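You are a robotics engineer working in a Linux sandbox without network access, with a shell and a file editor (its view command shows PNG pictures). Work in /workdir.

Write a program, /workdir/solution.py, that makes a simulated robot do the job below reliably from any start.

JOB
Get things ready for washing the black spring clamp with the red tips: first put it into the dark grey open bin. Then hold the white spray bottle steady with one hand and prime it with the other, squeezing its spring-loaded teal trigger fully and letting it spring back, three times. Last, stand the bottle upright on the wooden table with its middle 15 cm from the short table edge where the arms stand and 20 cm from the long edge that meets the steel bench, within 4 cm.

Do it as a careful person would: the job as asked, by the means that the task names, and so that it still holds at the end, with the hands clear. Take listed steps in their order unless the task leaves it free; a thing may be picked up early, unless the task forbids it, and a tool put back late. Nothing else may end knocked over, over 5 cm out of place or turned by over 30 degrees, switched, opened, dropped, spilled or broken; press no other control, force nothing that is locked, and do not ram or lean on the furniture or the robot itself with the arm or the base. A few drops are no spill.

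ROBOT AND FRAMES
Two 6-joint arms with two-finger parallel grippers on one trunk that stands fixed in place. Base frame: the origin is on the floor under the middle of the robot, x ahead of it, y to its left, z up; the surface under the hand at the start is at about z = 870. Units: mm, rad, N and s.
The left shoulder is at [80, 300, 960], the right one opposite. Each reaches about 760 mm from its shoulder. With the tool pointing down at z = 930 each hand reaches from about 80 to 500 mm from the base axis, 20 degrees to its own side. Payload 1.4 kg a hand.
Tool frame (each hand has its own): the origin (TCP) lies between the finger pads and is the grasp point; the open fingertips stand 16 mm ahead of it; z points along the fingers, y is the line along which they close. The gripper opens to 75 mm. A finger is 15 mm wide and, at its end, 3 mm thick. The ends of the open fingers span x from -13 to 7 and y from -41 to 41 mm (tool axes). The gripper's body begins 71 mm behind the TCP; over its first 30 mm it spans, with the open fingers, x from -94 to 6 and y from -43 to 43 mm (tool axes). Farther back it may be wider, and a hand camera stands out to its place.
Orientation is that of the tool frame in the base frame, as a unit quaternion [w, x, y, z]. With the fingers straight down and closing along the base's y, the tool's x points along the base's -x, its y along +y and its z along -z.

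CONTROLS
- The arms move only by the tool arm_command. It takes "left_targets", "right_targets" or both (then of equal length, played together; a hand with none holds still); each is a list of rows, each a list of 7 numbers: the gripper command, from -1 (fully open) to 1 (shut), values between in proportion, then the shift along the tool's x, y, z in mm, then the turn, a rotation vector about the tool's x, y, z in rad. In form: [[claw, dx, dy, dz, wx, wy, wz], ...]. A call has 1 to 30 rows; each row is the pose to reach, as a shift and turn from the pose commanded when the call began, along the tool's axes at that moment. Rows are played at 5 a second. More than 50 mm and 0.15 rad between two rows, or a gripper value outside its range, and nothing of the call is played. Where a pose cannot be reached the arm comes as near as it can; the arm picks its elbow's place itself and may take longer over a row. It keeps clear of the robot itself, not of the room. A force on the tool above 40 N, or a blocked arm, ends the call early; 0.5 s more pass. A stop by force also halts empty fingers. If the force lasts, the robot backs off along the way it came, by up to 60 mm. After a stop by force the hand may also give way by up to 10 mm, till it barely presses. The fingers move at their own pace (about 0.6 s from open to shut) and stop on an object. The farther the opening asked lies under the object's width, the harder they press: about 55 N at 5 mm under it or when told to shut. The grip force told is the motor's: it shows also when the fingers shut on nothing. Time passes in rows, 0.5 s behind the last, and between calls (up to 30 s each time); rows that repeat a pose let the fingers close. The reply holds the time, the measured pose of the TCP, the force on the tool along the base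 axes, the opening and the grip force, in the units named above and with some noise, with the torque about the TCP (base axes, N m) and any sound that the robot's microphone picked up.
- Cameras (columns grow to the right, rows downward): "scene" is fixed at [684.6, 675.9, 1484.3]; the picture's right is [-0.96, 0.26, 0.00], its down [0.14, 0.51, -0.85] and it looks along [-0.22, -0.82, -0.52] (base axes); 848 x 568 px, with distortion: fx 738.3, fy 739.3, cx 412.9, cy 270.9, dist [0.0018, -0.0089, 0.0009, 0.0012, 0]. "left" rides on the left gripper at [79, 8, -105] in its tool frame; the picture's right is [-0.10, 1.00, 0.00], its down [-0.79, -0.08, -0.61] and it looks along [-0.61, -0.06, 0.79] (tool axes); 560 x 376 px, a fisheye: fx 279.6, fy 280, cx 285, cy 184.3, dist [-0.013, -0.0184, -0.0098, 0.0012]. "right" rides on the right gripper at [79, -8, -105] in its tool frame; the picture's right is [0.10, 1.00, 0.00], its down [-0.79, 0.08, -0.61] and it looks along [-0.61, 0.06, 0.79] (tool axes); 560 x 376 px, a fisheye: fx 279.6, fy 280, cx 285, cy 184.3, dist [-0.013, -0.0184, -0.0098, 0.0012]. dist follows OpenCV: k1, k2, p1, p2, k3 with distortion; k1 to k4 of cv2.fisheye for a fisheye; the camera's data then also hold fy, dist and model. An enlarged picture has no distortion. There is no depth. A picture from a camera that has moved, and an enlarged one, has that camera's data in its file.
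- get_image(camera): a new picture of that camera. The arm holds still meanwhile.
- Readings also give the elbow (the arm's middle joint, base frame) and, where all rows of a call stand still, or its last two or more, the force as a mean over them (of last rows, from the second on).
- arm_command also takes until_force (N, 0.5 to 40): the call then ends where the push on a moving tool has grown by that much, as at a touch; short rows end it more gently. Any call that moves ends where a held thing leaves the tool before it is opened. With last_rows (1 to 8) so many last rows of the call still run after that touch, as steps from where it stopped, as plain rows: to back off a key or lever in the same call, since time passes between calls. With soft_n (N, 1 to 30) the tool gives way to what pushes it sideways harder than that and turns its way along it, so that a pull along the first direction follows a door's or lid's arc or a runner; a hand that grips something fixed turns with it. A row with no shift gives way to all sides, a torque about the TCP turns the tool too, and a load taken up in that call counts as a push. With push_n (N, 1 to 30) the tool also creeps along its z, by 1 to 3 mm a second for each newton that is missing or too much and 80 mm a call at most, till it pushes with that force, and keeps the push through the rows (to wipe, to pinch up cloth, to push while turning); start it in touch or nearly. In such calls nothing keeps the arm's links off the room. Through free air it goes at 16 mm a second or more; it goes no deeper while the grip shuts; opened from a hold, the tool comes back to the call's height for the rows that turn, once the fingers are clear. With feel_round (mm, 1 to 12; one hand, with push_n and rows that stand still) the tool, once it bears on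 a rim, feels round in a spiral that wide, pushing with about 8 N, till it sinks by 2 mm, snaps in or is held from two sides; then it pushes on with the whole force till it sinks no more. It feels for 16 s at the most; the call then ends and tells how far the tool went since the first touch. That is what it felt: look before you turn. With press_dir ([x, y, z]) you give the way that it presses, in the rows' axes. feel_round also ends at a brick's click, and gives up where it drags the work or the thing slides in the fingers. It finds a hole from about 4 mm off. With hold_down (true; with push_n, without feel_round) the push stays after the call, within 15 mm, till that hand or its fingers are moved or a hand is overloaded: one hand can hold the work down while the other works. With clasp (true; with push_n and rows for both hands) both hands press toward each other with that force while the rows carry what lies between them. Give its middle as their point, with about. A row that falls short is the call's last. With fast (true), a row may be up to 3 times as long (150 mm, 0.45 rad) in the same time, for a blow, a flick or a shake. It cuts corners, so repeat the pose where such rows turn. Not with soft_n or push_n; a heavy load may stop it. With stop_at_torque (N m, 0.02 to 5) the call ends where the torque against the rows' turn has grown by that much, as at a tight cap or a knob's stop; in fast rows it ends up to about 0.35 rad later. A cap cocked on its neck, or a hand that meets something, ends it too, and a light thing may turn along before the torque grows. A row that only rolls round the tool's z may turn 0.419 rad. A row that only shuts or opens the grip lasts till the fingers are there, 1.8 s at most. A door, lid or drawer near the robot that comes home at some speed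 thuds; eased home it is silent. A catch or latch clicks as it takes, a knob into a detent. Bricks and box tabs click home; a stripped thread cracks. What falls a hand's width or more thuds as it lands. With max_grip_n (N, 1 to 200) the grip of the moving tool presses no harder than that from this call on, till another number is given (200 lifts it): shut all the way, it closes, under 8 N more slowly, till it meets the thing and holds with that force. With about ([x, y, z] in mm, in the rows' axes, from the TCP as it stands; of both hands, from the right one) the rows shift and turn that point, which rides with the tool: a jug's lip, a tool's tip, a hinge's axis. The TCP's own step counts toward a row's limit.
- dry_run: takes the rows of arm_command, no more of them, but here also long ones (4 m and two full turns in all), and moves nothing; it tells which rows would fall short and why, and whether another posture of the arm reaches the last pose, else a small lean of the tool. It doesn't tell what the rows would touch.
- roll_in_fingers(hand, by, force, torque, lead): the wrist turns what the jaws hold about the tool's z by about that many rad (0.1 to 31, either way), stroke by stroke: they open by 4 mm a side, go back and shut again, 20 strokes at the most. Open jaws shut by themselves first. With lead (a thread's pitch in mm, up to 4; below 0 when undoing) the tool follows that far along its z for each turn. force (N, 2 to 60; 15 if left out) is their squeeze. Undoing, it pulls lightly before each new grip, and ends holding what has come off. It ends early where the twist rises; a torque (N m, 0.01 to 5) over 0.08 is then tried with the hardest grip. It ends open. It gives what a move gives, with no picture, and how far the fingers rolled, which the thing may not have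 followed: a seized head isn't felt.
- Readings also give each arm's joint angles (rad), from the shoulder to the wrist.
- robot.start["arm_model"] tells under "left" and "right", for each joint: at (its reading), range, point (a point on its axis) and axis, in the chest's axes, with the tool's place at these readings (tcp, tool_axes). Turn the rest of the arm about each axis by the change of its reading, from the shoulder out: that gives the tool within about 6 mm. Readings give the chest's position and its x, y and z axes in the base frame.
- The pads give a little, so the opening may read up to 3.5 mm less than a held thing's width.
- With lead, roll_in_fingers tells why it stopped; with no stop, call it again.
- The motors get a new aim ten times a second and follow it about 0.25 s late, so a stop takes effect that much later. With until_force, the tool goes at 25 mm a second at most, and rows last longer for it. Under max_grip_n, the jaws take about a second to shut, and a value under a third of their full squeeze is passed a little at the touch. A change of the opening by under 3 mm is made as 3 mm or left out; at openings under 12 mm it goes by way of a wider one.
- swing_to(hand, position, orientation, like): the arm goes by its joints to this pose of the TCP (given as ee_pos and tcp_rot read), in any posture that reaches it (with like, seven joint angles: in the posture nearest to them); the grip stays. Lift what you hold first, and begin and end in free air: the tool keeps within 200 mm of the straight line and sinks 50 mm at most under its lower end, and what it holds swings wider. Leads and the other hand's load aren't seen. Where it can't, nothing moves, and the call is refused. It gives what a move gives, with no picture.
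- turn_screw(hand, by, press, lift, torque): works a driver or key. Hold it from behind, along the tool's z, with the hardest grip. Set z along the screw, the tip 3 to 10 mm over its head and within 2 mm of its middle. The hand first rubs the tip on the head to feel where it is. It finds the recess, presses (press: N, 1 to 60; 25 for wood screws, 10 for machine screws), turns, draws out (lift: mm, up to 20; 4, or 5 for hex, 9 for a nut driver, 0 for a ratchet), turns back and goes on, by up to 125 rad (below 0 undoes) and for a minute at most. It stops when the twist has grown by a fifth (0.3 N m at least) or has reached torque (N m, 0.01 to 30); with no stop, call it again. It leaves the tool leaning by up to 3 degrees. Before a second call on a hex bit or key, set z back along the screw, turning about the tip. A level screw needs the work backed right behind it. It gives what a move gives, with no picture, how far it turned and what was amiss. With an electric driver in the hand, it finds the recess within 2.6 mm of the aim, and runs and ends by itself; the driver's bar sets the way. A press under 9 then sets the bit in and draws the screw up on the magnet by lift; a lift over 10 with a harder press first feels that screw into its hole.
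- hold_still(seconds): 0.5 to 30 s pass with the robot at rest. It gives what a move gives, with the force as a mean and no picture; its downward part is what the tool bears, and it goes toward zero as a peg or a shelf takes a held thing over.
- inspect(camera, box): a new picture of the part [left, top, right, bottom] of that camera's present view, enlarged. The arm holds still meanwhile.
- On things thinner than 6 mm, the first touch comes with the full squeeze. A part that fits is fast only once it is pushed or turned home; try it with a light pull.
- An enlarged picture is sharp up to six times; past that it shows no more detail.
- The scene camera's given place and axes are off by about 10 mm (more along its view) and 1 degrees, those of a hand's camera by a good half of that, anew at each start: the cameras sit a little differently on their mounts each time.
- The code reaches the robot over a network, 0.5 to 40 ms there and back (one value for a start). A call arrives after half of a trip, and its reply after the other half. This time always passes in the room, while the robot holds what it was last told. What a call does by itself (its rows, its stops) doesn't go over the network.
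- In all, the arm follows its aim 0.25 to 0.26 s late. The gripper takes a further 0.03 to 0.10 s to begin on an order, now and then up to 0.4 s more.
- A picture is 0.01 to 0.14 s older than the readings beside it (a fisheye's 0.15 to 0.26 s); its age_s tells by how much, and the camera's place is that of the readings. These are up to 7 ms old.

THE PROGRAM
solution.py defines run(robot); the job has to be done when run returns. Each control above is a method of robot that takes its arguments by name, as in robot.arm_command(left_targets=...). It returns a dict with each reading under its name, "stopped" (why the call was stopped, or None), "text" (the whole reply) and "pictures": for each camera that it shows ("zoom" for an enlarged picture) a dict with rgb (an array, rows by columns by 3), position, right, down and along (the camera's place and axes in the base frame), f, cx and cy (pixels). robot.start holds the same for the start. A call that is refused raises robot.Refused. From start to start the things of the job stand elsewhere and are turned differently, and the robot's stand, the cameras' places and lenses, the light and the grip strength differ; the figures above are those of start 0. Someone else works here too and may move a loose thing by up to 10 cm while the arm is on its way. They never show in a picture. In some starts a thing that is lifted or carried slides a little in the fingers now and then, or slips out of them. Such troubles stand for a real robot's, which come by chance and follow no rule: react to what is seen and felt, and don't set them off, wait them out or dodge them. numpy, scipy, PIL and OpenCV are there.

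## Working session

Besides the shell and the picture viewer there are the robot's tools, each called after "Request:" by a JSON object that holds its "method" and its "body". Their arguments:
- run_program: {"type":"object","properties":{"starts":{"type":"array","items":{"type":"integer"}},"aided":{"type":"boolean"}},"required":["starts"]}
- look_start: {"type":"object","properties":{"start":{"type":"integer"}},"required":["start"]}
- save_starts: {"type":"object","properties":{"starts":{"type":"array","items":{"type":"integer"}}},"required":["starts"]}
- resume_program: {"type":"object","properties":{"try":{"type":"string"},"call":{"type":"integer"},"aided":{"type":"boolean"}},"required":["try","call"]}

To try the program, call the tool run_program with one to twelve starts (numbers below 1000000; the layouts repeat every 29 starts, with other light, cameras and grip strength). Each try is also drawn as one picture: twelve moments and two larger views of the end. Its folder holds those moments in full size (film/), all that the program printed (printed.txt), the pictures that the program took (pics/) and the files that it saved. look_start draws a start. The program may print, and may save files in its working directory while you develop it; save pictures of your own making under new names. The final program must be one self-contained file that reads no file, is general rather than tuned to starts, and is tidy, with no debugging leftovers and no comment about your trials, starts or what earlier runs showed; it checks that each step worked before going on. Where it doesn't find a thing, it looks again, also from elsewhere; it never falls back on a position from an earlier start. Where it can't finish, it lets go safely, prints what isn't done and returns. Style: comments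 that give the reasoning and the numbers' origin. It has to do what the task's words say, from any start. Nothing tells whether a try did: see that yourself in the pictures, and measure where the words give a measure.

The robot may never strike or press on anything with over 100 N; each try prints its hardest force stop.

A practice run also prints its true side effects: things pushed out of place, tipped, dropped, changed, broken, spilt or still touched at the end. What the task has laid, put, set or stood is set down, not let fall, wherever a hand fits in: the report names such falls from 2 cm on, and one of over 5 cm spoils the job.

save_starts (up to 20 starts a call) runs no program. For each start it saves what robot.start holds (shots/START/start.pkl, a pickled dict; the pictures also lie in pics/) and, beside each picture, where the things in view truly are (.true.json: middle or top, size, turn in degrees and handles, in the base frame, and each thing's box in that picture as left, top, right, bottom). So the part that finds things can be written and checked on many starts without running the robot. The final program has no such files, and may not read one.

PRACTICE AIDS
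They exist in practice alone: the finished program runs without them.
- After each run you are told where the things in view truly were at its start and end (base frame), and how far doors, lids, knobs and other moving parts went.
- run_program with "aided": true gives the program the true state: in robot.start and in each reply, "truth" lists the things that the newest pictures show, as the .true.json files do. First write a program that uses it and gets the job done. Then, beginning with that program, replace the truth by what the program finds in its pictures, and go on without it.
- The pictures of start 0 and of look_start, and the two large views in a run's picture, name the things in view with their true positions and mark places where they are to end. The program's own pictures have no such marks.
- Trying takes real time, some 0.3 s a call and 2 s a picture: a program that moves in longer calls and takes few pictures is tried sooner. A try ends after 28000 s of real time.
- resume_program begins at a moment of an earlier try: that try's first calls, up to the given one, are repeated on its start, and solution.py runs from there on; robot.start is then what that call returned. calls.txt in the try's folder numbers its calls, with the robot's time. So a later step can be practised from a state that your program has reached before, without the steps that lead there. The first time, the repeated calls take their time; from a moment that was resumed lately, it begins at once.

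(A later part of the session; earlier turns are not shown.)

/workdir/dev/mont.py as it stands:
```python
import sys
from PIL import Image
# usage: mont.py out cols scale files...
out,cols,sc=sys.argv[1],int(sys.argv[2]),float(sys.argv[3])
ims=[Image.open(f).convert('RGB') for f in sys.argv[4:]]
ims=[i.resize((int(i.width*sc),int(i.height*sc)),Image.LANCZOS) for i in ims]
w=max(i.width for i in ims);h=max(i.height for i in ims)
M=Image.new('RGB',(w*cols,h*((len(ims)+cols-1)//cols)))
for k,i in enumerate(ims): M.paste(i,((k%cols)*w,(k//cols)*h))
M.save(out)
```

```bash
cd /workdir; cat dev/x_debug.py; cut -c1-220 runs/050_start157/log.txt | head -80; ls runs/050_start157
```

```text
# ---- dev-only logging
import pickle,traceback,time as _time
from PIL import Image as _Im
_log=open('log.txt','w');_n=[0];_last=[None]
def L(*a): _log.write(' '.join(map(str,a))+'\n');_log.flush()
def _f(T): return '[%.0f %.0f %.0f|%s]'%(*T[:3,3],' '.join('%.0f'%v for v in np.degrees(Rotation.from_matrix(T[:3,:3]).as_euler('ZYX'))))
def _d(A,B): return '%s %s'%((B[:3,3]-A[:3,3]).round(1),np.degrees(rotvec(B[:3,:3]@A[:3,:3].T)).round(1))
def _overlay(W,view,tag):
    sc=1.5 if view.rgb.shape[1]<700 else 1
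    im=cv2.resize(view.picture['rgb'],None,fx=sc,fy=sc,interpolation=cv2.INTER_CUBIC).copy()
    for n in W.things():
        X,N,C=W.contour(view,n)
        if not len(X): continue
        o,h,px=view.edges(X,N,C,4);uv=view.project(X)[0]
        for p,g in zip(uv,(h>0)&(abs(o)<np.maximum(1.5*px,2))): cv2.circle(im,tuple(((p+.5)*sc*8-4).astype(int)),7,(0,255,0) if g else (255,0,255),-1,cv2.LINE_AA,3)
    if sc>1: im=im[::-1,::-1].copy()
    _n[0]+=1;cv2.putText(im,'%d %s'%(_n[0],tag),(5,22),0,.8,(255,255,0),2);_Im.fromarray(im).save('ov%02d.jpg'%_n[0],quality=85);return _n[0]
def _wrap(cls,name,after=None,before=None):
    f=getattr(cls,name)
    def g(self,*a,**k):
        b=before(self,*a,**k) if before else None
        r=f(self,*a,**k)
        if after: after(self,r,b,*a,**k)
        return r
    setattr(cls,name,g)
_fit=World.fit
def _fit2(self,view,*a,**k): _last[0]=(self,view);return _fit(self,view,*a,**k)
World.fit=_fit2
def _ovload(h):
    W,v=_last[0];W.bodies['clamp'].T=h.T@h.load[1];return _overlay(W,v,'load')
def _look(s,r,b,hand=None,target=None,aligned=False):
    v,sh=r;W=s.world;n=_overlay(W,v,hand.side if hand else 'scene')
    L(' look',n,hand.side if hand else 'scene',target,' '.join('%s%s %.0f/%d'%(k[:2],'' if k in sh else '?',100*x[0],x[1]) for k in W.things() for x in [W.support(v,k)] if x[1]),('err '+_d(hand.read,hand.T)) if hand else '',_f(W[target]) if target in W else '')
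    for k in W.things():
        if k not in b or gap(b[k],W[k])[0]>8: L('   NEW',k,_f(W[k]))
_wrap(Sight,'look',_look,lambda s,*a,**k:{n:s.world[n] for n in s.world.things()})
_wrap(Sight,'look_at_load',lambda s,r,b,h:L(' load',_ovload(h),'-',_d(h.T@b,h.T@h.load[1]),'w',h.width,_f(h.T@h.load[1])),lambda s,h:h.load[1])
_wrap(Arm,'follow',lambda s,r,b,path,*a,**k:L('  ',s.side[0],'#%d'%_calls[0],'move %.0f'%gap(b,s.read)[0],_f(s.T),'miss',_d(s.kin.forward(np.array(path[-1])),s.read),'F',np.round(_reply[0][s.side+'_force']),'w',s.width),lambda s,*a,**k:s.read)
_wrap(Arm,'grip',lambda s,r,b,*a,**k:L('  ',s.side[0],'#%d'%_calls[0],'grip',np.round(a),'w',s.width,'gf',_reply[0][s.side+'_grip_force'],'shift',_d(b,s.read),'R',_reply[0]['right_ee_pos']),lambda s,*a,**k:s.read)
_wrap(Planner,'pinch_or_drag',lambda s,r,b,*a:L(' pinch %.0f'%r[0],_f(r[1]),r[3][:2],np.degrees(r[3][2][:3]).round()) if r.end is None else L(' drag %.0f+%.0f'%(r[0],r.drawback),_f(r[1]),_f(r.end),'along %.0f askew %.0f len %.0f drawn %.0f'%(r[3][0],np.degrees(r[3][1]),r[3][2],r[3][3][0])))
_wrap(Planner,'release',lambda s,r,b,h,*a:L(' release %.0f fall %.0f'%(r[0],apply(r[1]@h.load[1],CLAMP.middle)[2]-TABLE_Z-11.5),_f(r[1]),r[3][:3].round(),np.degrees(r[3][3:]).round()))
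_wrap(Planner,'head_grip',lambda s,r,b,*a:L(' head %.0f'%r[0],_f(r[1]),r[3].round(2)))
_wrap(Planner,'squeeze',lambda s,r,b,*a:L(' squeeze %.0f'%r[0],_f(r[1]),r[3].round(2)))
_wrap(Planner,'priming_spot',lambda s,r,b,*a:L(' spot %.0f'%r[0],_f(r[1]),round(r.choice)) if r else L(' spot here'))
_wrap(Planner,'last_spot',lambda s,r,b,*a:L(' last %.0f'%r[0],_f(r[1]),round(r.choice)))
_wrap(Hand,'hop',lambda s,r,b,T,*a:L('   r #%d hop %.0f'%(_calls[0],gap(b,s.T)[0]),_f(s.T),'w',s.width),lambda s,*a:s.T)
_jl=open('joints.txt','w')
def _jlog(s,r,b,path,*a,**k):
    P=np.vstack([b,path]);d=P[-1]-P[int(len(P)*.8)];print_=_jl.write
    _jl.write(' '.join('%.3f'%v for v in np.r_[s.side=='left',s.weight,s.T[2,3],np.degrees(np.r_[P[-1]-P[0],d,s.q-P[-1],s.aim-s.q,P[-1]])])+'\n');_jl.flush()
_wrap(Arm,'follow',_jlog,lambda s,*a,**k:s.q)
_tc=table_corner
def table_corner(w,v):
    r=_tc(w,v);L(' corner',_f(r[0]),round(r[1],2));return r
_rb=clamp_shows
def clamp_shows(w,v):
    r=_rb(w,v);L(' red',r);return r
_print=print
def print(*a): L('>>>',*a);_print(*a)
for _m in [m for m in vars(Job) if m[0]!='_' and m not in('travel','look_at','see','clear_of_all','close_in','look_from','check_bottle','check_clamp','park','set_back','reach_for_bottle','leave_bottle','take_bottle','check_unmoved','seek','bring_down') and callable(vars(Job)[m])]:
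    _wrap(Job,_m,None,lambda s,*a,_m=_m,**k:L(_m.upper()))
_calls=[0];_reply=[None]
class _Robot:
    def __init__(s,r): s._r=r
    def __getattr__(s,n):
        f=getattr(s._r,n)
        if not callable(f) or n=='Refused': return f
        def g(**k):
            r=f(**k);_calls[0]+=1
            if 'left_force' in r: _reply[0]=r
            if r.get('stopped'): L('   STOPPED',r['stopped'])
            for line in r.get('text','').splitlines():
                if 'sound' in line or 'heard' in line or 'short' in line: L('   TEXT',line[:200],{k:v for k,v in r.items() if 'click' in str(v) and k!='text'})
            for t in r.get('truth') or []:
                if t['name'] in('spring clamp','spray bottle'): L('     truth',t['name'],[v for k,v in t.items() if k in('centre','yaw','tilt')])
            return r
        return g
_run=run
def run(robot):
    try: _run(_Robot(robot))
    except Exception: L(traceback.format_exc()[-900:]);print('EXC',traceback.format_exc()[-200:])
    L('cpu %.0f'%_time.process_time())
SURVEY
 look 1 scene None bo 95/258 bi 91/325 tu 95/168 bl 100/81 bl 79/30  
   NEW bottle [677 -120 870|-180 -0 0]
   NEW bin [525 25 870|80 -0 -0]
   NEW tub [800 162 870|3 -0 -0]
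   NEW block1 [753 272 870|171 -0 -0]
   NEW block2 [840 -349 870|-90 0 -0]
   l #2 move 84 [408 303 968|-180 15 -180] miss [0.5 1.5 1.7] [ 0.  -0.1  0.2] F [ 2. -0.  0.] w 75.0
   r #3 move 84 [406 -303 968|-180 15 -180] miss [-0.6 -0.4  2.1] [-0.  -0.3  0. ] F [ 2.  0. -1.] w 75.0
FIND_CORNER
   r #4 grip [0] w 0.0 gf 35.9 shift [ 0.  -0.3  0.3] [ 0.1 -0.  -0.1] R [406.2, -303.0, 968.4]
   r #5 move 94 [408 -231 1028|-174 15 180] miss [-1.7 -0.7 -1.9] [ 0.1  0.7 -0.2] F [-4. -3. -3.] w 0.0
 look 2 right None bo 100/44 bi 94/326 tu 87/117 bl 97/47 bl? 0/47 err [ 0.1 -1.9 -3.5] [0.2 1.6 0.4] 
 corner [450 -404 870|0 0 0] 0.93
   r #7 move 67 [410 -300 1031|-180 16 -180] miss [0.4 0.2 1.1] [ 0.  -0.2  0.1] F [4. 1. 2.] w 0.0
   l #8 move 144 [499 240 1059|171 25 180] miss [-0.6 -0.3 -1.1] [ 0.1  0.3 -0.5] F [-5.  1. -3.] w 75.0
 look 3 left None bo 80/225 bi 100/438 tu 93/147 bl 100/57 cl 72/148 err [ -9.2   3.3 -10.7] [-3.1  2.2  1. ] 
   NEW clamp [697 178 870|80 -0 -0]
BIN_CLAMP
PICK_CLAMP
 pinch 3 [677 182 887|172 45 -177] (2, -1) [ 0. -2. 45.]
   l #10 move 168 [635 193 977|173 49 -176] miss [-0.5  0.5 -2.2] [-0.1  0.5  0.4] F [-3.  1.  2.] w 75.0
 look 4 left clamp bo 60/201 bi 93/158 tu 68/213 bl 99/136 bl? 0/5 cl 79/198 err [ -1.9   5.7 -21.1] [-2.3  2.3 -0.7] [698 178 870|80 -0 -0]
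 pinch 3 [678 181 887|172 45 -177] (2, -1) [ 0. -2. 45.]
   l #12 move 60 [680 181 924|172 48 -177] miss [-0.5  0.2  2.5] [-0.2 -0.3 -0.1] F [-8.  2. -1.] w 75.0
 look 5 scene None bo 95/258 bi 92/127 tu 93/27 bl 100/81 bl 70/30 cl? 63/7  
 look 6 left clamp bo 46/91 bi 76/101 tu? 56/80 bl 99/71 bl? 0/19 cl? 29/179 err [ -2.    5.8 -21.1] [-2.2  2.6 -0.5] [698 178 870|80 -0 -0]
 look 7 scene clamp bo 94/259 bi 92/126 tu 93/28 bl 100/81 bl 70/30 cl? 63/7  [698 178 870|80 -0 -0]
>>> Trouble: the clamp is not where it was.
RECOVER
   l #16 move 78 [678 182 1002|174 55 -176] miss [0.2 0.  2.5] [-0.1  0.   0.4] F [ 6. -1.  1.] w 75.0
 look 8 scene None bo 94/258 bi 96/96 tu? 0/3 bl 100/81 bl 70/30 cl 78/33  
   l #18 move 293 [409 301 1031|-180 16 180] miss [-1.3  0.8  1.3] [-0.1 -0.6  0.4] F [ 4. -1.  3.] w 75.0
   r #19 move 2 [411 -300 1030|-180 16 180] miss [ 0.6 -0.4 -0.3] [ 0.1 -0.3  0.1] F [-0. -1. -1.] w 0.0
 look 9 scene None bo 95/258 bi 91/115 tu 100/76 bl 100/64 bl 71/29  
BIN_CLAMP
PICK_CLAMP
 pinch 0 [690 180 887|168 46 177] (1, -1) [ 0.  2. 44.]
   l #21 move 266 [647 189 979|168 50 177] miss [0.2 1.7 0.5] [ 0.3  0.2 -0.1] F [-7.  3. -0.] w 75.0
 look 10 left clamp bo 67/190 bi 99/136 tu 66/223 bl 99/138 bl? 0/9 cl 92/189 err [ -0.7   6.  -22. ] [-2.3  2.5 -0.8] [697 178 870|80 -0 -0]
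 pinch 0 [690 179 887|168 46 177] (1, -1) [ 0.  2. 44.]
   l #23 move 71 [692 180 924|168 49 177] miss [-0.2  1.4  2.2] [-0.1 -0.3  0.3] F [-10.   1.  -1.] w 75.0
 look 11 scene None bo 95/259 bi 91/120 tu 100/38 bl 100/81 bl 74/30 cl? 71/12  
 look 12 left clamp bo? 6/81 bi? 47/47 tu 83/92 bl 97/87 bl? 0/22 cl? 43/175 err [ -1.4   4.2 -21.3] [-2.4  3.3 -0.5] [697 178 870|80 -0 -0]
 look 13 scene clamp bo 96/258 bi 91/120 tu 100/38 bl 100/81 bl 74/30 cl? 62/12  [697 178 870|80 -0 -0]
>>> Trouble: the clamp is not where it was.
RECOVER
   l #27 move 79 [690 179 1003|170 55 178] miss [ 0.2 -0.7  3.5] [-0.2  0.1 -0. ] F [ 8. -2.  0.] w 75.0
 look 14 scene None bo 95/259 bi 97/89 tu 100/35 bl 100/81 bl 70/30 cl 67/50  
   l #29 move 302 [411 299 1030|180 16 -180] miss [ 0.3 -1.6  0.4] [-0.2 -0.2 -0. ] F [ 3. -1.  3.] w 75.0
   r #30 move 2 [410 -300 1028|180 15 -180] miss [ 0.  -0.1 -1.9] [-0.2  0.5 -0.1] F [-4. -1. -4.] w 0.0
 look 15 scene None bo 96/258 bi 91/114 tu 100/78 bl 100/68 bl 78/30  
BIN_CLAMP
PICK_CLAMP
 pinch 0 [690 180 887|170 45 -178] (1, -1) [-0. -1. 45.]
   l #32 move 263 [647 190 979|170 49 -178] miss [-1.2 -0.5  0.9] [ 0.   0.2 -0.2] F [-7.  1. -2.] w 75.0
 look 16 left clamp bo 63/205 bi 99/144 tu 69/226 bl 100/137 bl? 0/11 cl 96/187 err [ -1.2   5.9 -21.3] [-2.3  2.5 -0.6] [697 178 870|80 -0 -0]
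 pinch 0 [690 179 887|171 45 -178] (1, -1) [-0. -1. 45.]
   l #34 move 75 [693 178 922|172 48 -178] miss [ 0.9 -1.3  0.7] [0.1 0.1 0.1] F [-16.   4.  -4.] w 75.0
 look 17 scene None bo 95/255 bi 92/131 tu? 100/21 bl 100/81 bl 73/28 cl? 62/12  
 look 18 left clamp bo? 4/82 bi? 0/26 tu 83/81 bl 99/78 bl? 6/24 cl? 47/175 err [ -1.4   5.9 -20.5] [-2.5  3.1  0.2] [697 178 870|80 -0 -0]
 look 19 scene clamp bo 96/255 bi 92/130 tu? 100/21 bl 100/81 bl 71/28 cl? 62/12  [697 178 870|80 -0 -0]
>>> Trouble: the clamp is not where it was.
RECOVER
   l #38 move 72 [691 179 994|174 54 -177] miss [-0.2  0.3 -5.5] [0.  0.6 0.1] F [ 8. -2.  2.] w 75.0
 look 20 scene None bo 95/259 bi 94/104 tu? 100/10 bl 100/81 bl 73/28 cl 68/43  
   l #40 move 307 [409 301 1032|180 16 180] miss [-1.2  0.7  2. ] [ 0.1 -0.4 -0.1] F [ 5. -1.  2.] w 75.0
   r #41 move 2 [411 -300 1030|-180 16 -180] miss [ 0.7 -0.4  0. ] [-0.1 -0.1  0.1] F [4. 0. 2.] w 0.0
 look 21 scene None bo 96/255 bi 91/114 tu 100/78 bl 100/66 bl 76/28  
BIN_CLAMP
PICK_CLAMP
 pinch 3 [677 183 887|169 43 178] (2, -1) [-0.  2. 47.]
   l #43 move 257 [636 188 981|169 48 177] miss [ 0.4 -1.2  1. ] [ 0.3 -0.  -0.2] F [-6.  2. -2.] w 75.0
 look 22 left clamp bo 70/206 bi 100/159 tu 67/214 bl 99/137 bl? 0/1 cl 84/210 err [ -1.6   5.9 -21.6] [-2.3  2.5 -0.5] [697 178 870|80 -0 -0]
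 pinch 3 [677 182 887|168 43 178] (2, -1) [-0.  2. 47.]
   l #45 move 73 [679 181 923|169 46 178] miss [-0.8 -0.   0.8] [-0.5 -0.2 -0.2] F [-10.   2.  -1.] w 75.0
 look 23 scene None bo 96/254 bi 91/118 tu 100/45 bl 100/81 bl 73/28 cl? 60/9  
 look 24 left clamp bo? 4/78 bi? 65/104 tu 67/83 bl 97/74 bl? 5/20 cl? 24/177 err [ -2.3   3.7 -19.9] [-2.6  3.1 -0.1] [697 178 870|80 -0 -0]
 look 25 scene clamp bo 96/254 bi 92/118 tu 100/46 bl 100/81 bl 73/28 cl? 60/9  [697 178 870|80 -0 -0]
>>> Trouble: the clamp is not where it was.
calls.txt
film
film.png
joints.txt
log.txt
ov01.jpg
ov02.jpg
ov03.jpg
ov04.jpg
ov05.jpg
ov06.jpg
ov07.jpg
ov08.jpg
ov09.jpg
ov10.jpg
ov11.jpg
ov12.jpg
ov13.jpg
ov14.jpg
ov15.jpg
ov16.jpg
ov17.jpg
ov18.jpg
ov19.jpg
ov20.jpg
ov21.jpg
ov22.jpg
ov23.jpg
ov24.jpg
ov25.jpg
ov26.jpg
ov27.jpg
ov28.jpg
ov29.jpg
ov30.jpg
ov31.jpg
ov32.jpg
ov33.jpg
ov34.jpg
ov35.jpg
ov36.jpg
ov37.jpg
ov38.jpg
ov39.jpg
ov40.jpg
ov41.jpg
ov42.jpg
ov43.jpg
ov44.jpg
ov45.jpg
ov46.jpg
ov47.jpg
ov48.jpg
ov49.jpg
ov50.jpg
ov51.jpg
ov52.jpg
ov53.jpg
ov54.jpg
ov55.jpg
ov56.jpg
ov57.jpg
ov58.jpg
ov59.jpg
ov60.jpg
ov61.jpg
pics
printed.txt
solution.py
```

```bash
cd /workdir; python3 dev/mont.py /tmp/m.jpg 2 0.9 runs/050_start157/ov03.jpg runs/050_start157/ov04.jpg runs/050_start157/ov06.jpg runs/050_start157/ov12.jpg; cat runs/050_start157/printed.txt | head -30; cut -c1-200 runs/050_start159/log.txt | grep -v "^   [lr] #" | head -70
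```

```text
Trouble: the clamp is not where it was.
Trouble: the clamp is not where it was.
Trouble: the clamp is not where it was.
Trouble: the clamp is not where it was.
Trouble: the hand has come down on something.
Trouble: the hand has come down on something.
Trouble: the clamp is not where it was.
Trouble: the clamp is not where it was.
Trouble: the clamp is not where it was.
Trouble: the clamp is not where it was.
Not done: putting the clamp into the bin; priming the bottle; standing the bottle in its place.
SURVEY
 look 1 scene None bo 95/243 bi 92/96 tu 99/171 bl 100/80 bl 93/82 cl 92/133  
   NEW bottle [780 3 870|-179 -0 -0]
   NEW bin [619 107 870|11 -0 -0]
   NEW tub [902 291 870|4 0 0]
   NEW block1 [665 312 870|11 -0 -0]
   NEW block2 [855 399 870|-10 -0 -0]
   NEW clamp [813 249 870|-2 0 -0]
FIND_CORNER
 look 2 right None bo? 95/19 bi 91/215 tu 97/31 bl 100/30 bl 79/45 err [-0.2  8.3 -4.8] [-1.3  1.2  1.1] 
   NEW bottle [774 -8 870|-180 -0 -0]
   NEW bin [613 98 870|10 0 -0]
   NEW tub [898 279 870|3 0 0]
   NEW block1 [660 303 870|10 0 -0]
   NEW block2 [850 389 870|-10 -0 -0]
   NEW clamp [808 238 870|-2 0 -0]
 corner [548 -288 870|0 0 0] 0.72
 look 3 left None bo? 95/22 bi 95/359 tu 98/84 bl 99/100 bl 97/39 cl 92/111 err [-0.9 11.4 -0.3] [-1.5 -1.1  1.3] 
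BIN_CLAMP
PICK_CLAMP
 drag 19+57 [800 259 896|87 15 112] [781 255 897|89 14 118] along 24 askew 104 len 140 drawn 20
 look 4 left clamp bo 94/36 bi 99/161 tu 97/200 bl 98/42 cl 96/196 err [-1.5  8.8  1.2] [-0.7 -1.4  0.8] [810 234 870|-2 -0 0]
 drag 13+21 [801 259 896|88 17 114] [782 254 898|92 17 120] along 24 askew 104 len 140 drawn 20
 look 5 left clamp bi 100/36 tu 99/289 bl 100/29 cl 97/178 err [ 0.7 11.4  1.2] [-1.  -0.7  0.4] [809 234 870|-2 -0 0]
 drag 14+21 [801 259 896|88 22 115] [780 254 898|92 21 122] along 24 askew 104 len 140 drawn 22
 look 6 left clamp tu 96/280 bl 85/26 bl? 95/14 cl 86/88 err [ 1.6 11.5  0.9] [-1.4 -0.3  0.5] [810 233 870|-2 -0 0]
DRAG_CLAMP
 look 7 left clamp bo 68/41 bi 99/162 tu 99/206 bl 98/81 cl 96/187 err [-0.3  9.3  0.3] [-0.8 -0.7  0.7] [793 233 870|6 -0 0]
 drag 32+34 [780 271 898|98 26 124] [678 248 903|109 17 149] along 38 askew 96 len 120 drawn 110
 look 8 left clamp bo 69/48 bi 95/150 tu 100/264 bl 99/85 cl 99/183 err [-0.5  9.3  1.9] [-0.8 -0.7  0.4] [792 233 870|6 -0 0]
 drag 27+3 [780 271 898|98 25 124] [682 249 903|106 16 149] along 38 askew 96 len 120 drawn 106
 look 9 scene None bo 96/223 bi 91/81 tu 98/141 bl 100/58 bl 91/82 cl? 87/15  
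 look 10 left clamp tu 98/228 bl 99/42 bl? 32/28 cl 96/109 err [ 0.9 14.9  1.2] [-1.2 -0.5  0.3] [792 232 870|5 -0 0]
 drag 22+3 [780 270 898|98 25 123] [681 249 903|106 16 149] along 38 askew 96 len 120 drawn 106
 look 11 scene None bo 95/240 bi 94/96 tu 99/174 bl 100/49 bl 91/82 cl? 94/16  
 look 12 left clamp tu 88/236 bl? 82/15 bl? 0/49 cl 99/29 err [ 1.7 15.1  1. ] [-1.4 -0.6  0.2] [794 233 870|5 -0 0]
DRAG_CLAMP
 look 13 left clamp bi 66/310 tu 85/212 bl 97/79 bl 71/35 cl 97/176 err [ 2.   9.3 -3.4] [-1.  -1.3  1.2] [715 223 870|30 -0 0]
   NEW clamp [715 223 870|30 -0 0]
 drag 5+24 [702 241 902|67 4 143] [667 222 902|58 4 143] along 16 askew 90 len 41 drawn 41
 look 14 left clamp bo 92/303 bi 96/182 tu 96/71 bl 98/130 cl 71/205 err [ 0.7  9.7 -0.3] [-1.1 -0.9  0.9] [716 223 870|30 -0 0]
 drag 5+0 [702 241 902|67 4 143] [667 221 902|58 4 143] along 16 askew 90 len 41 drawn 41
 look 15 left clamp bo 83/310 bi 100/47 tu 99/112 bl 95/126 cl 68/149 err [ 2.6 13.6  0.2] [-1.  -0.8  1. ] [716 223 870|30 -0 0]
 drag 5+0 [703 241 902|67 4 143] [668 222 902|58 4 143] along 16 askew 90 len 41 drawn 41
 look 16 left clamp bo 74/253 tu 98/116 bl 94/126 cl 94/128 err [ 2.9 13.6 -0.6] [-0.9 -0.9  1.2] [716 223 870|30 -0 0]
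DRAG_CLAMP
 look 17 left clamp bo 88/356 bi 93/323 bl 99/108 cl 97/236 err [1.5 9.9 0.5] [-1.3 -0.6  0.6] [686 205 870|36 -0 0]
 pinch 19 [680 210 890|111 49 168] (1, -1) [-6.  8. 40.]
 look 18 left clamp bo 68/244 bi 93/401 tu 93/234 bl 95/38 cl 98/114 err [ 0.6 10.5  1. ] [-1.2 -0.4  0.7] [687 205 870|36 -0 0]
 pinch 19 [680 210 890|111 49 168] (1, -1) [-6.  8. 40.]
 look 19 left clamp bo? 41/100 bi? 96/343 tu? 64/41 bl? 81/70 cl? 77/8 err [ 1.2 10.5  1. ] [-1.2 -0.4  0.7] [687 205 870|36 -0 0]
 look 20 scene clamp bo 98/221 bi 98/72 tu 99/169 bl 100/43 bl 91/82 cl? 88/16  [686 204 870|36 -0 0]
>>> Trouble: the clamp is not where it was.
RECOVER
 look 21 scene None bo 95/193 bi 100/27 tu 99/170 bl 100/58 bl 93/82 cl 89/78  
 look 22 scene None bo 93/179 tu 99/172 bl 100/79 bl 93/82 cl 86/83  
BIN_CLAMP
PICK_CLAMP
 pinch 18 [681 211 890|113 49 168] (1, -1) [-4.  8. 41.]
 look 23 left clamp bo 69/248 bi 95/407 tu 88/233 bl 97/34 cl 89/130 err [-1.2  8.9  1.4] [-1.2 -0.4  0.9] [685 204 870|36 -0 0]
 pinch 18 [681 210 890|112 49 168] (1, -1) [-5.  8. 40.]
 look 24 left clamp bo? 12/107 bi? 94/352 tu? 43/75 bl? 63/71 cl? 0/18 err [-0.7  8.9  1.4] [-1.2 -0.4  0.9] [685 204 870|36 -0 0]
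 look 25 scene clamp bo 96/223 bi 97/74 tu 99/173 bl 100/44 bl 94/82 cl? 87/18  [685 204 870|36 -0 0]
>>> Trouble: the clamp is not where it was.
RECOVER
 look 26 scene None bo 94/196 bi 97/29 tu 99/173 bl 100/62 bl 91/82 cl 85/75  
 look 27 scene None bo 94/179 bi? 0/2 tu 99/174 bl 100/79 bl 94/82 cl 82/87  
BIN_CLAMP
PICK_CLAMP
 pinch 19 [681 211 890|113 49 168] (1, -1) [-4.  8. 40.]
```

View /tmp/m.jpg

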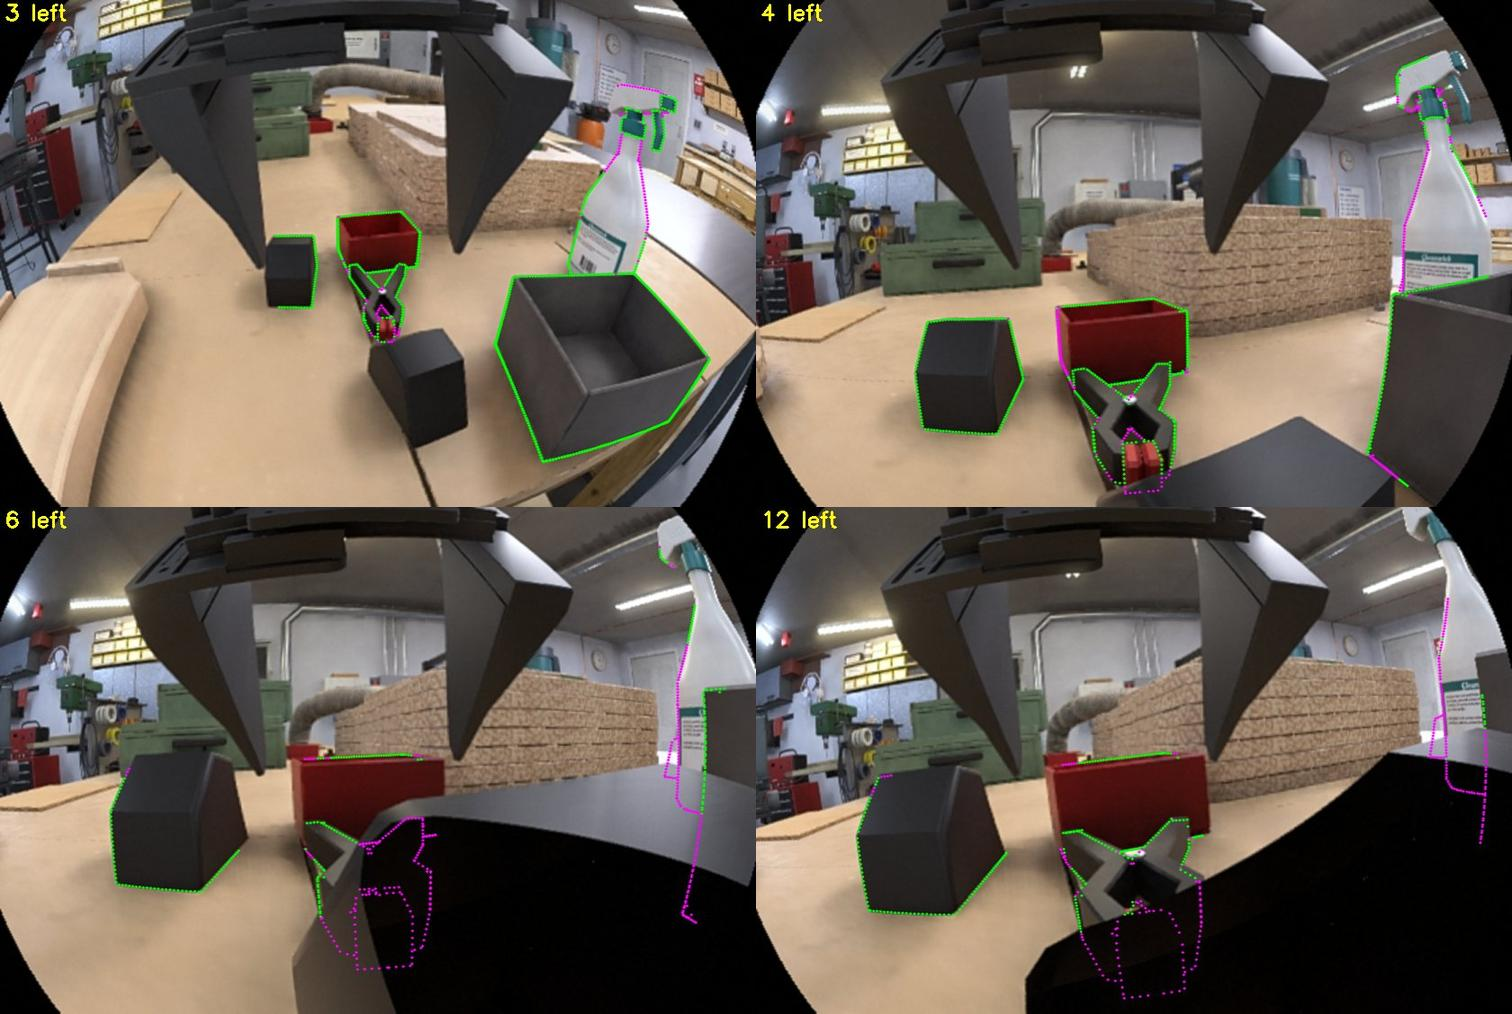

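```bash
cd /workdir; cat dev/src/35_world.py dev/src/25_models.py
```

```text
# ---------------------------------------------------------------- what stands where

def spread(mm, degrees):
    """Covariance of a pose from its sigmas along and about the base's x, y, z."""
    return np.diag(np.r_[np.broadcast_to(mm, 3), np.radians(np.broadcast_to(degrees, 3))] ** 2)


STANDING = spread((30, 30, 0.2), (0.1, 0.1, 15))


class Body:
    def __init__(self, T, shape=None):
        self.T, self.shape = T, shape


class World:
    """Poses of the things, the scene camera and the hands, with their joint covariance.

    No camera's pose is told well enough to work by (the hands' are several degrees off), but the things'
    shapes are known and they stand on a level table. So each picture is used to fit the camera and the
    things to each other: the models' outlines are pulled onto the colour edges, as in a Kalman filter."""

    def __init__(self):
        self.bodies, self.cov = {}, np.zeros((0, 0))
        self.screens = []  # what hides things, such as the robot's parts: (shape, body, pose on that body)

    def __getitem__(self, name):
        return self.bodies[name].T

    def __contains__(self, name):
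        return name in self.bodies

    def slot(self, name):
        return 6 * list(self.bodies).index(name) + np.arange(6)

    def forget(self, name):
        if name in self:
            keep = np.setdiff1d(np.arange(len(self.cov)), self.slot(name))
            self.cov = self.cov[np.ix_(keep, keep)]
            del self.bodies[name]

    def put(self, name, body, cov):
        self.forget(name)
        self.bodies[name] = body
        self.cov = np.pad(self.cov, (0, 6))
        self.cov[-6:, -6:] = cov

    def loosen(self, name, cov):
        self.cov[np.ix_(self.slot(name), self.slot(name))] += cov

    def things(self):
        return [name for name, body in self.bodies.items() if body.shape is not None]

    def snapshot(self):
        return {name: (body, body.T) for name, body in self.bodies.items()}, self.cov.copy()

    def restore(self, snapshot):
        self.bodies, self.cov = {name: body for name, (body, _) in snapshot[0].items()}, snapshot[1].copy()
        for body, T in snapshot[0].values():
            body.T = T

    def first_hit(self, eye, points, solids):
        """Range and colour of what the rays meet first. A ray through anything blind is blind."""
        depth, colour = np.full(len(points), np.inf), np.full(len(points), "", "U5")
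        rays = points - eye
        rays /= np.linalg.norm(rays, axis=1, keepdims=True)
        for shape, T in solids:
            near = np.flatnonzero(np.linalg.norm(np.cross(rays, apply(T, shape.middle) - eye), axis=1) < shape.radius)
            if len(near):
                d, c = shape.cast(T, eye, points[near])
                d[np.isfinite(d) & (c == "blind")] = 0
                closer = d < depth[near]
                depth[near[closer]], colour[near[closer]] = d[closer], c[closer]
        return depth, colour

    def solids(self):
        things = [(self.bodies[name].shape, self[name]) for name in self.things()]
        return things + [(shape, body.T @ T) for shape, body, T in self.screens]

    def contour(self, view, name):
        """The part of a thing's outline that should show as a colour edge in this view."""
        body, eye = self.bodies[name], view.eye
        pixel = np.linalg.norm(apply(body.T, body.shape.middle) - eye) / view.f
        points, normals, colours = body.shape.outline(body.T, eye, np.clip(2 * pixel, 2.0, 5.0))
        seen = view.project(points)[1]
        points, normals, colours = points[seen], normals[seen], colours[seen]
        solids = self.solids()
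        outside = self.first_hit(eye, points + 2.5 * normals, solids)[1]
        depth, inside = self.first_hit(eye, points - 0.5 * normals, solids)
        own = body.shape.cast(body.T, eye, points - 0.5 * normals)[0]
        keep = (inside == colours) & (own <= depth) & (outside != colours) & (outside != "blind")
        return points[keep], normals[keep], colours[keep]

    def fit(self, view, names, reaches=(8, 6, 4, 3, 3)):
        """Update all poses from the named things' edges in one picture."""
        prior = np.linalg.inv(self.cov)
        moved = np.zeros(len(prior))
        carrier = self.slot(next(n for n, b in self.bodies.items() if b is view.carrier))
        information = prior
        for reach in reaches:
            rows = []
            for name in names:
                points, normals, colours = self.contour(view, name)
                if len(points) < 20:  # so short a piece fits on many an edge
                    continue
                offset, height, pixel = view.edges(points, normals, colours, reach)
                J = np.zeros((len(points), len(prior)))
                for slot, T, sign in ((self.slot(name), self[name], 1), (carrier, view.carrier.T, -1)):
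                    J[:, slot] = sign * np.c_[normals, np.cross(points - T[:3, 3], normals)]
                # Neighbouring samples share their errors: a thing counts as 30 samples at the most.
                sigma = np.hypot(0.6 * pixel, 0.5)
                weight = height / sigma ** 2 * min(0.5, 30 / len(points))
                rows.append(np.c_[offset, weight, np.maximum(sigma, 0.3 * reach * pixel), J])
            if not rows:
                break
            rows = np.vstack(rows)
            offset, weight, scale, J = rows[:, 0], rows[:, 1], rows[:, 2], rows[:, 3:]
            step = np.zeros(len(prior))
            for widen in (2, 1, 1):
                w = weight / (1 + ((offset - J @ step) / (widen * scale)) ** 2) ** 1.5
                information = prior + J.T @ (w[:, None] * J)
                step = np.linalg.solve(information, J.T @ (w * offset) - prior @ moved)
            moved += step
            for body, change in zip(self.bodies.values(), step.reshape(-1, 6)):
                body.T = pose(from_rotvec(change[3:]) @ body.T[:3, :3], body.T[:3, 3] + change[:3])
        self.cov = np.linalg.inv(information)

    def align(self, view, names, side):
        """Turn a hand's camera, as far as its pose is in doubt, till the outlines of the named things lie
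        roughly on their colours. This brings them within the reach of fit."""
        parts = [self.contour(view, name) for name in names]
        parts = [[column[::1 + len(part[0]) // 50] for column in part] for part in parts if len(part[0]) > 10]
        if not parts:
            return
        points, normals, colours = (np.concatenate(column) for column in zip(*parts))
        pixel = np.linalg.norm(points - view.eye, axis=1, keepdims=True) / view.f
        # A shift of the camera looks much like a turn, the more so the nearer the things are.
        place, angle = self.cov.diagonal()[self.slot(side)].reshape(2, 3).max(1)
        degrees = np.clip(2.5 * np.degrees(np.sqrt(angle + place / np.median(pixel * view.f) ** 2)), 2.25, 12)
        maps = {colour: cv2.GaussianBlur(view.maps[colour], (0, 0), 2.0) for colour in set(colours)}
        swings = np.radians(0.75 * np.arange(-(degrees // 0.75), degrees // 0.75 + 1))
        turns = box(swings, swings, np.radians(np.linspace(-0.7, 0.7, 7) * degrees))
        camera, score = view.camera, -0.1 * np.sum(turns ** 2, 1) / np.radians(degrees) ** 2 * len(points) * 0.3
        for sign in (1, -1):
            local = apply(inverse(camera), points - sign * 4 * pixel * normals) @ from_rotvec(turns)
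            pixels, seen = view.project(local, np.eye(4))
            for colour in maps:
                own = colours == colour
                score += sign * np.sum((lookup(maps[colour], pixels[:, own]) - 0.5) * seen[:, own], 1)
        view.carrier.T = camera @ pose(from_rotvec(turns[score.argmax()]), (0, 0, 0)) @ inverse(view.mount)

    def support(self, view, name):
        """Share of a thing's visible outline that lies on a matching edge, and that outline's length in
        samples. The colours count alike, so that the small red or teal parts have their say."""
        points, normals, colours = self.contour(view, name)
        if len(points) < 6:
            return 0.0, len(points)
        offset, height, pixel = view.edges(points, normals, colours, 4)
        good = (height > 0) & (abs(offset) < np.maximum(1.5 * pixel, 2.0))
        # The same colour on both sides, as of the bottle before a white wall, says little either way.
        across = points[:, None] + np.multiply.outer(pixel, (-3, 3))[..., None] * normals[:, None]
        say = np.where(~good & (view.read(colours, view.project(across)[0]).min(1) > 0.5), 0.3, 1)
        groups = [colours == colour for colour in set(colours)]
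        shares = [good[g].sum() / say[g].sum() for g in groups]
        return np.average(shares, weights=[min(say[g].sum(), 15) for g in groups]), len(points)

    def search(self, view, shape, key, period, area):
        """Likely poses of a shape standing in area (x0, x1, y0, y1), best first: a grid over place and
        turn, scored by the right colour just inside the outline and not just outside it. key is a point
        of the shape and its colour, to skip hopeless places; period is the turn that leaves it alike."""
        eye, found = view.eye, []
        rows, columns = view.rgb.shape[:2]
        # Where other things or the robot cover the picture, there is no evidence either way.
        covered = np.zeros((rows, columns), np.uint8)
        for other, T in self.solids():
            for corners in other.corners:
                pixels, seen = view.project(apply(T, corners))
                if seen.any() and np.all(abs(pixels) < 4000):
                    cv2.fillConvexPoly(covered, cv2.convexHull(pixels.astype(np.int32)), 1)
        free = 1 - cv2.dilate(covered, np.ones((3, 3), np.uint8)).astype(np.float32)
        pixel = np.linalg.norm(np.array([area[0], (area[2] + area[3]) / 2, TABLE_Z]) - eye) / view.f
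        maps = {c: cv2.GaussianBlur((view.maps[c] - 0.5) * free, (0, 0), 1.5 / pixel) for c in set(shape.colours)}
        tile, step = 120.0, 6.0
        offsets = box(*[np.arange(step / 2 - tile / 2, tile / 2, step)] * 2, [0])
        for centre in box(np.arange(area[0] + tile / 2, area[1] + tile / 2, tile),
                          np.arange(area[2] + tile / 2, area[3] + tile / 2, tile), [TABLE_Z]):
            for yaw in np.arange(0, period - 0.01, np.radians(9)):
                T = pose(turn(2, yaw), centre)
                pixels, seen = view.project(apply(T, key[0]) + offsets)
                likely = offsets[seen & (lookup(maps[key[1]], pixels[None])[0] > -0.2)]
                if not len(likely):
                    continue
                points, normals, colours = shape.outline(T, eye, shape.radius / 10)
                depth, outside = shape.cast(T, eye, points + 4 * normals)
                rim = np.isinf(depth) | (outside != colours)
                rim &= shape.cast(T, eye, points - 0.5 * normals)[1] == colours
                scores, weights = [], []
                for colour in set(colours[rim]):
                    X, N = points[rim & (colours == colour)], normals[rim & (colours == colour)]
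                    inner, outer = (lookup(maps[colour], view.project(likely[:, None] + X + out * N)[0])
                                    for out in (-3.5, 4))
                    # A wrong colour inside refutes a pose; the same colour outside may be a neighbour.
                    scores.append(np.mean(inner + np.minimum(inner, 0) - outer, 1))
                    weights.append(min(len(X), 12))
                if scores:
                    score = np.average(scores, axis=0, weights=weights)
                    found.append((score.max(), pose(T[:3, :3], centre + likely[score.argmax()])))
        distinct = []
        for score, T in sorted(found, key=lambda pair: -pair[0]):
            new = all(gap(T, U)[0] > 15 or abs(wrap(yaw_of(T) - yaw_of(U), period)) > 0.4 for U in distinct)
            if score > 0.15 and new:
                distinct.append(T)
                if len(distinct) == 4:
                    break
        return distinct

    def crowded(self, name):
        """Whether a thing's pose puts it into another thing, which means that it was mistaken."""
        corners = np.vstack(self.bodies[name].shape.corners)
        core = apply(self[name], 0.7 * corners + 0.3 * corners.mean(0))
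        return any(Shape([("", np.vstack(self.bodies[other].shape.corners))]).distance(self[other], core, 5).min() < -4
                   for other in self.things() if other != name and {name, other} != {"clamp", "bin"})

    def adopt(self, view, name, shape, candidates, enough, least):
        """Fit each candidate pose and keep the best, if at least so many samples of its outline are in view and a
        big enough share of them is really there."""
        self.forget(name)
        before, best, best_score = self.snapshot(), None, 0.0
        for T in candidates:
            self.put(name, Body(T, shape), STANDING)
            self.fit(view, [name], (8, 6, 6, 4, 3, 3))
            share, count = self.support(view, name)
            if share > enough and count >= least and share * count ** 0.3 > best_score and not self.crowded(name):
                best, best_score = self.snapshot(), share * count ** 0.3
            self.restore(before)
        if best:
            self.restore(best)
        return best is not None


# How each thing is looked for: shape, a telltale point with its colour, and its turn of symmetry.
# In this order the big and plain things come first and explain what they hide of the others.
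THINGS = {"bottle": (BOTTLE, ((0, 0, 216), "teal"), 2 * np.pi),
          "bin": (BIN, ((0, 0, 40), "dark"), np.pi),
          "tub": (TUB, ((0, 0, 25), "red"), np.pi),
          "block1": (BLOCK, ((0, 0, 30), "dark"), 2 * np.pi),
          "block2": (BLOCK, ((0, 0, 30), "dark"), 2 * np.pi),
          "clamp": (CLAMP, ((0, 53, 14), "red"), 2 * np.pi)}
WORK_AREA = (440, 920, -480, 480)  # all that the arms can get near


# The things' measures (mm) are taken from enlarged pictures. Each has its origin on the table.
BIN_HALF, BIN_HEIGHT, BIN_WALL = (74.6, 69.7), 79.0, 3.0
BIN = open_box("dark", *BIN_HALF, BIN_HEIGHT, BIN_WALL)
TUB = open_box("red", 34.7, 44.6, 49.0, 2.5)
BLOCK = Shape([("dark", slab([(-45, 0), (44.6, 0), (38.6, 35), (11, 59), (-20, 54.5)], 24.2))])

# The jig and the stack of boards have the table's colour and so no outline to go by. They only bound the free
# part of the table; this is the room they take up from its corner, with 10 mm to spare.
CLUTTER = Shape([("wood", box((-90, 335), (822, 1000), (0, 52))), ("wood", box((380, 440), (20, 470), (0, 128)))])

# The clamp's y runs from the handles through the pivot (origin) to the red tips.
CLAMP = Shape([(colour, plate([(s * x, y) for x, y in outline], zs)) for s in (-1, 1) for colour, outline, zs in (
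    ("dark", ((34, -58.8), (25, -61.5), (0, -4), (0, 1), (12, 1)), (0.3, 16.5)),
    ("dark", ((12, 1), (0, 1), (2, 4), (11.3, 28), (20, 26.2)), (0.3, 16.5)),
    ("dark", ((20, 26.2), (11.3, 28), (6, 44), (5, 54), (12.4, 51)), (0.3, 16.5)),
    ("red", ((0.7, 44), (6.8, 44), (7.7, 60.4), (0.7, 60.4)), (0.3, 17)))])
# The fingers find no way in between its handles, so they treat it as one solid wedge whose long
# sides taper by this angle.
CLAMP_WEDGE, CLAMP_TAPER = Shape([("dark", np.vstack(CLAMP.corners))]), 0.16

# The bottle's z is the neck's axis and its x points the way it sprays.
COLLAR_RADIUS, TRIGGER_FRONT, HEAD_HALF_WIDTH = 16.3, 47.0, 11.2
BOTTLE = Shape([
    ("white", loft([(0, 47.3, 26, 2.6), (7, 52.6, 29.7, 2.6), (90, 52.6, 29.7, 2.6), (110, 50.9, 27.7, 2.6),
                    (125, 43.5, 26.4, 2.3), (180, 15.1, 15.1, 2)], 24)),
    ("white", cylinder(13.9, 178, 209)),
    ("teal", cylinder(COLLAR_RADIUS, 208.5, 227)),
    ("teal", cylinder(12, 226, 240)),
    ("white", slab([(-30, 237), (12, 240), (44.3, 250), (44.3, 267), (40, 270.7), (-22.5, 267), (-31, 260)],
                   HEAD_HALF_WIDTH)),
    ("white", slab([(-39.2, 230), (-34, 227), (-17, 237), (-22, 262), (-31.5, 259)], HEAD_HALF_WIDTH)),
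    ("teal", box((44.5, 57.7), (-7.4, 7.4), (253, 268))),
    ("teal", slab([(32, 246), (39, 248), (TRIGGER_FRONT, 221), (39.6, 223)], 6.3)),
    ("teal", slab([(TRIGGER_FRONT, 221), (39.6, 223), (38.9, 201.7), (43.4, 201.7)], 6.3))])
```

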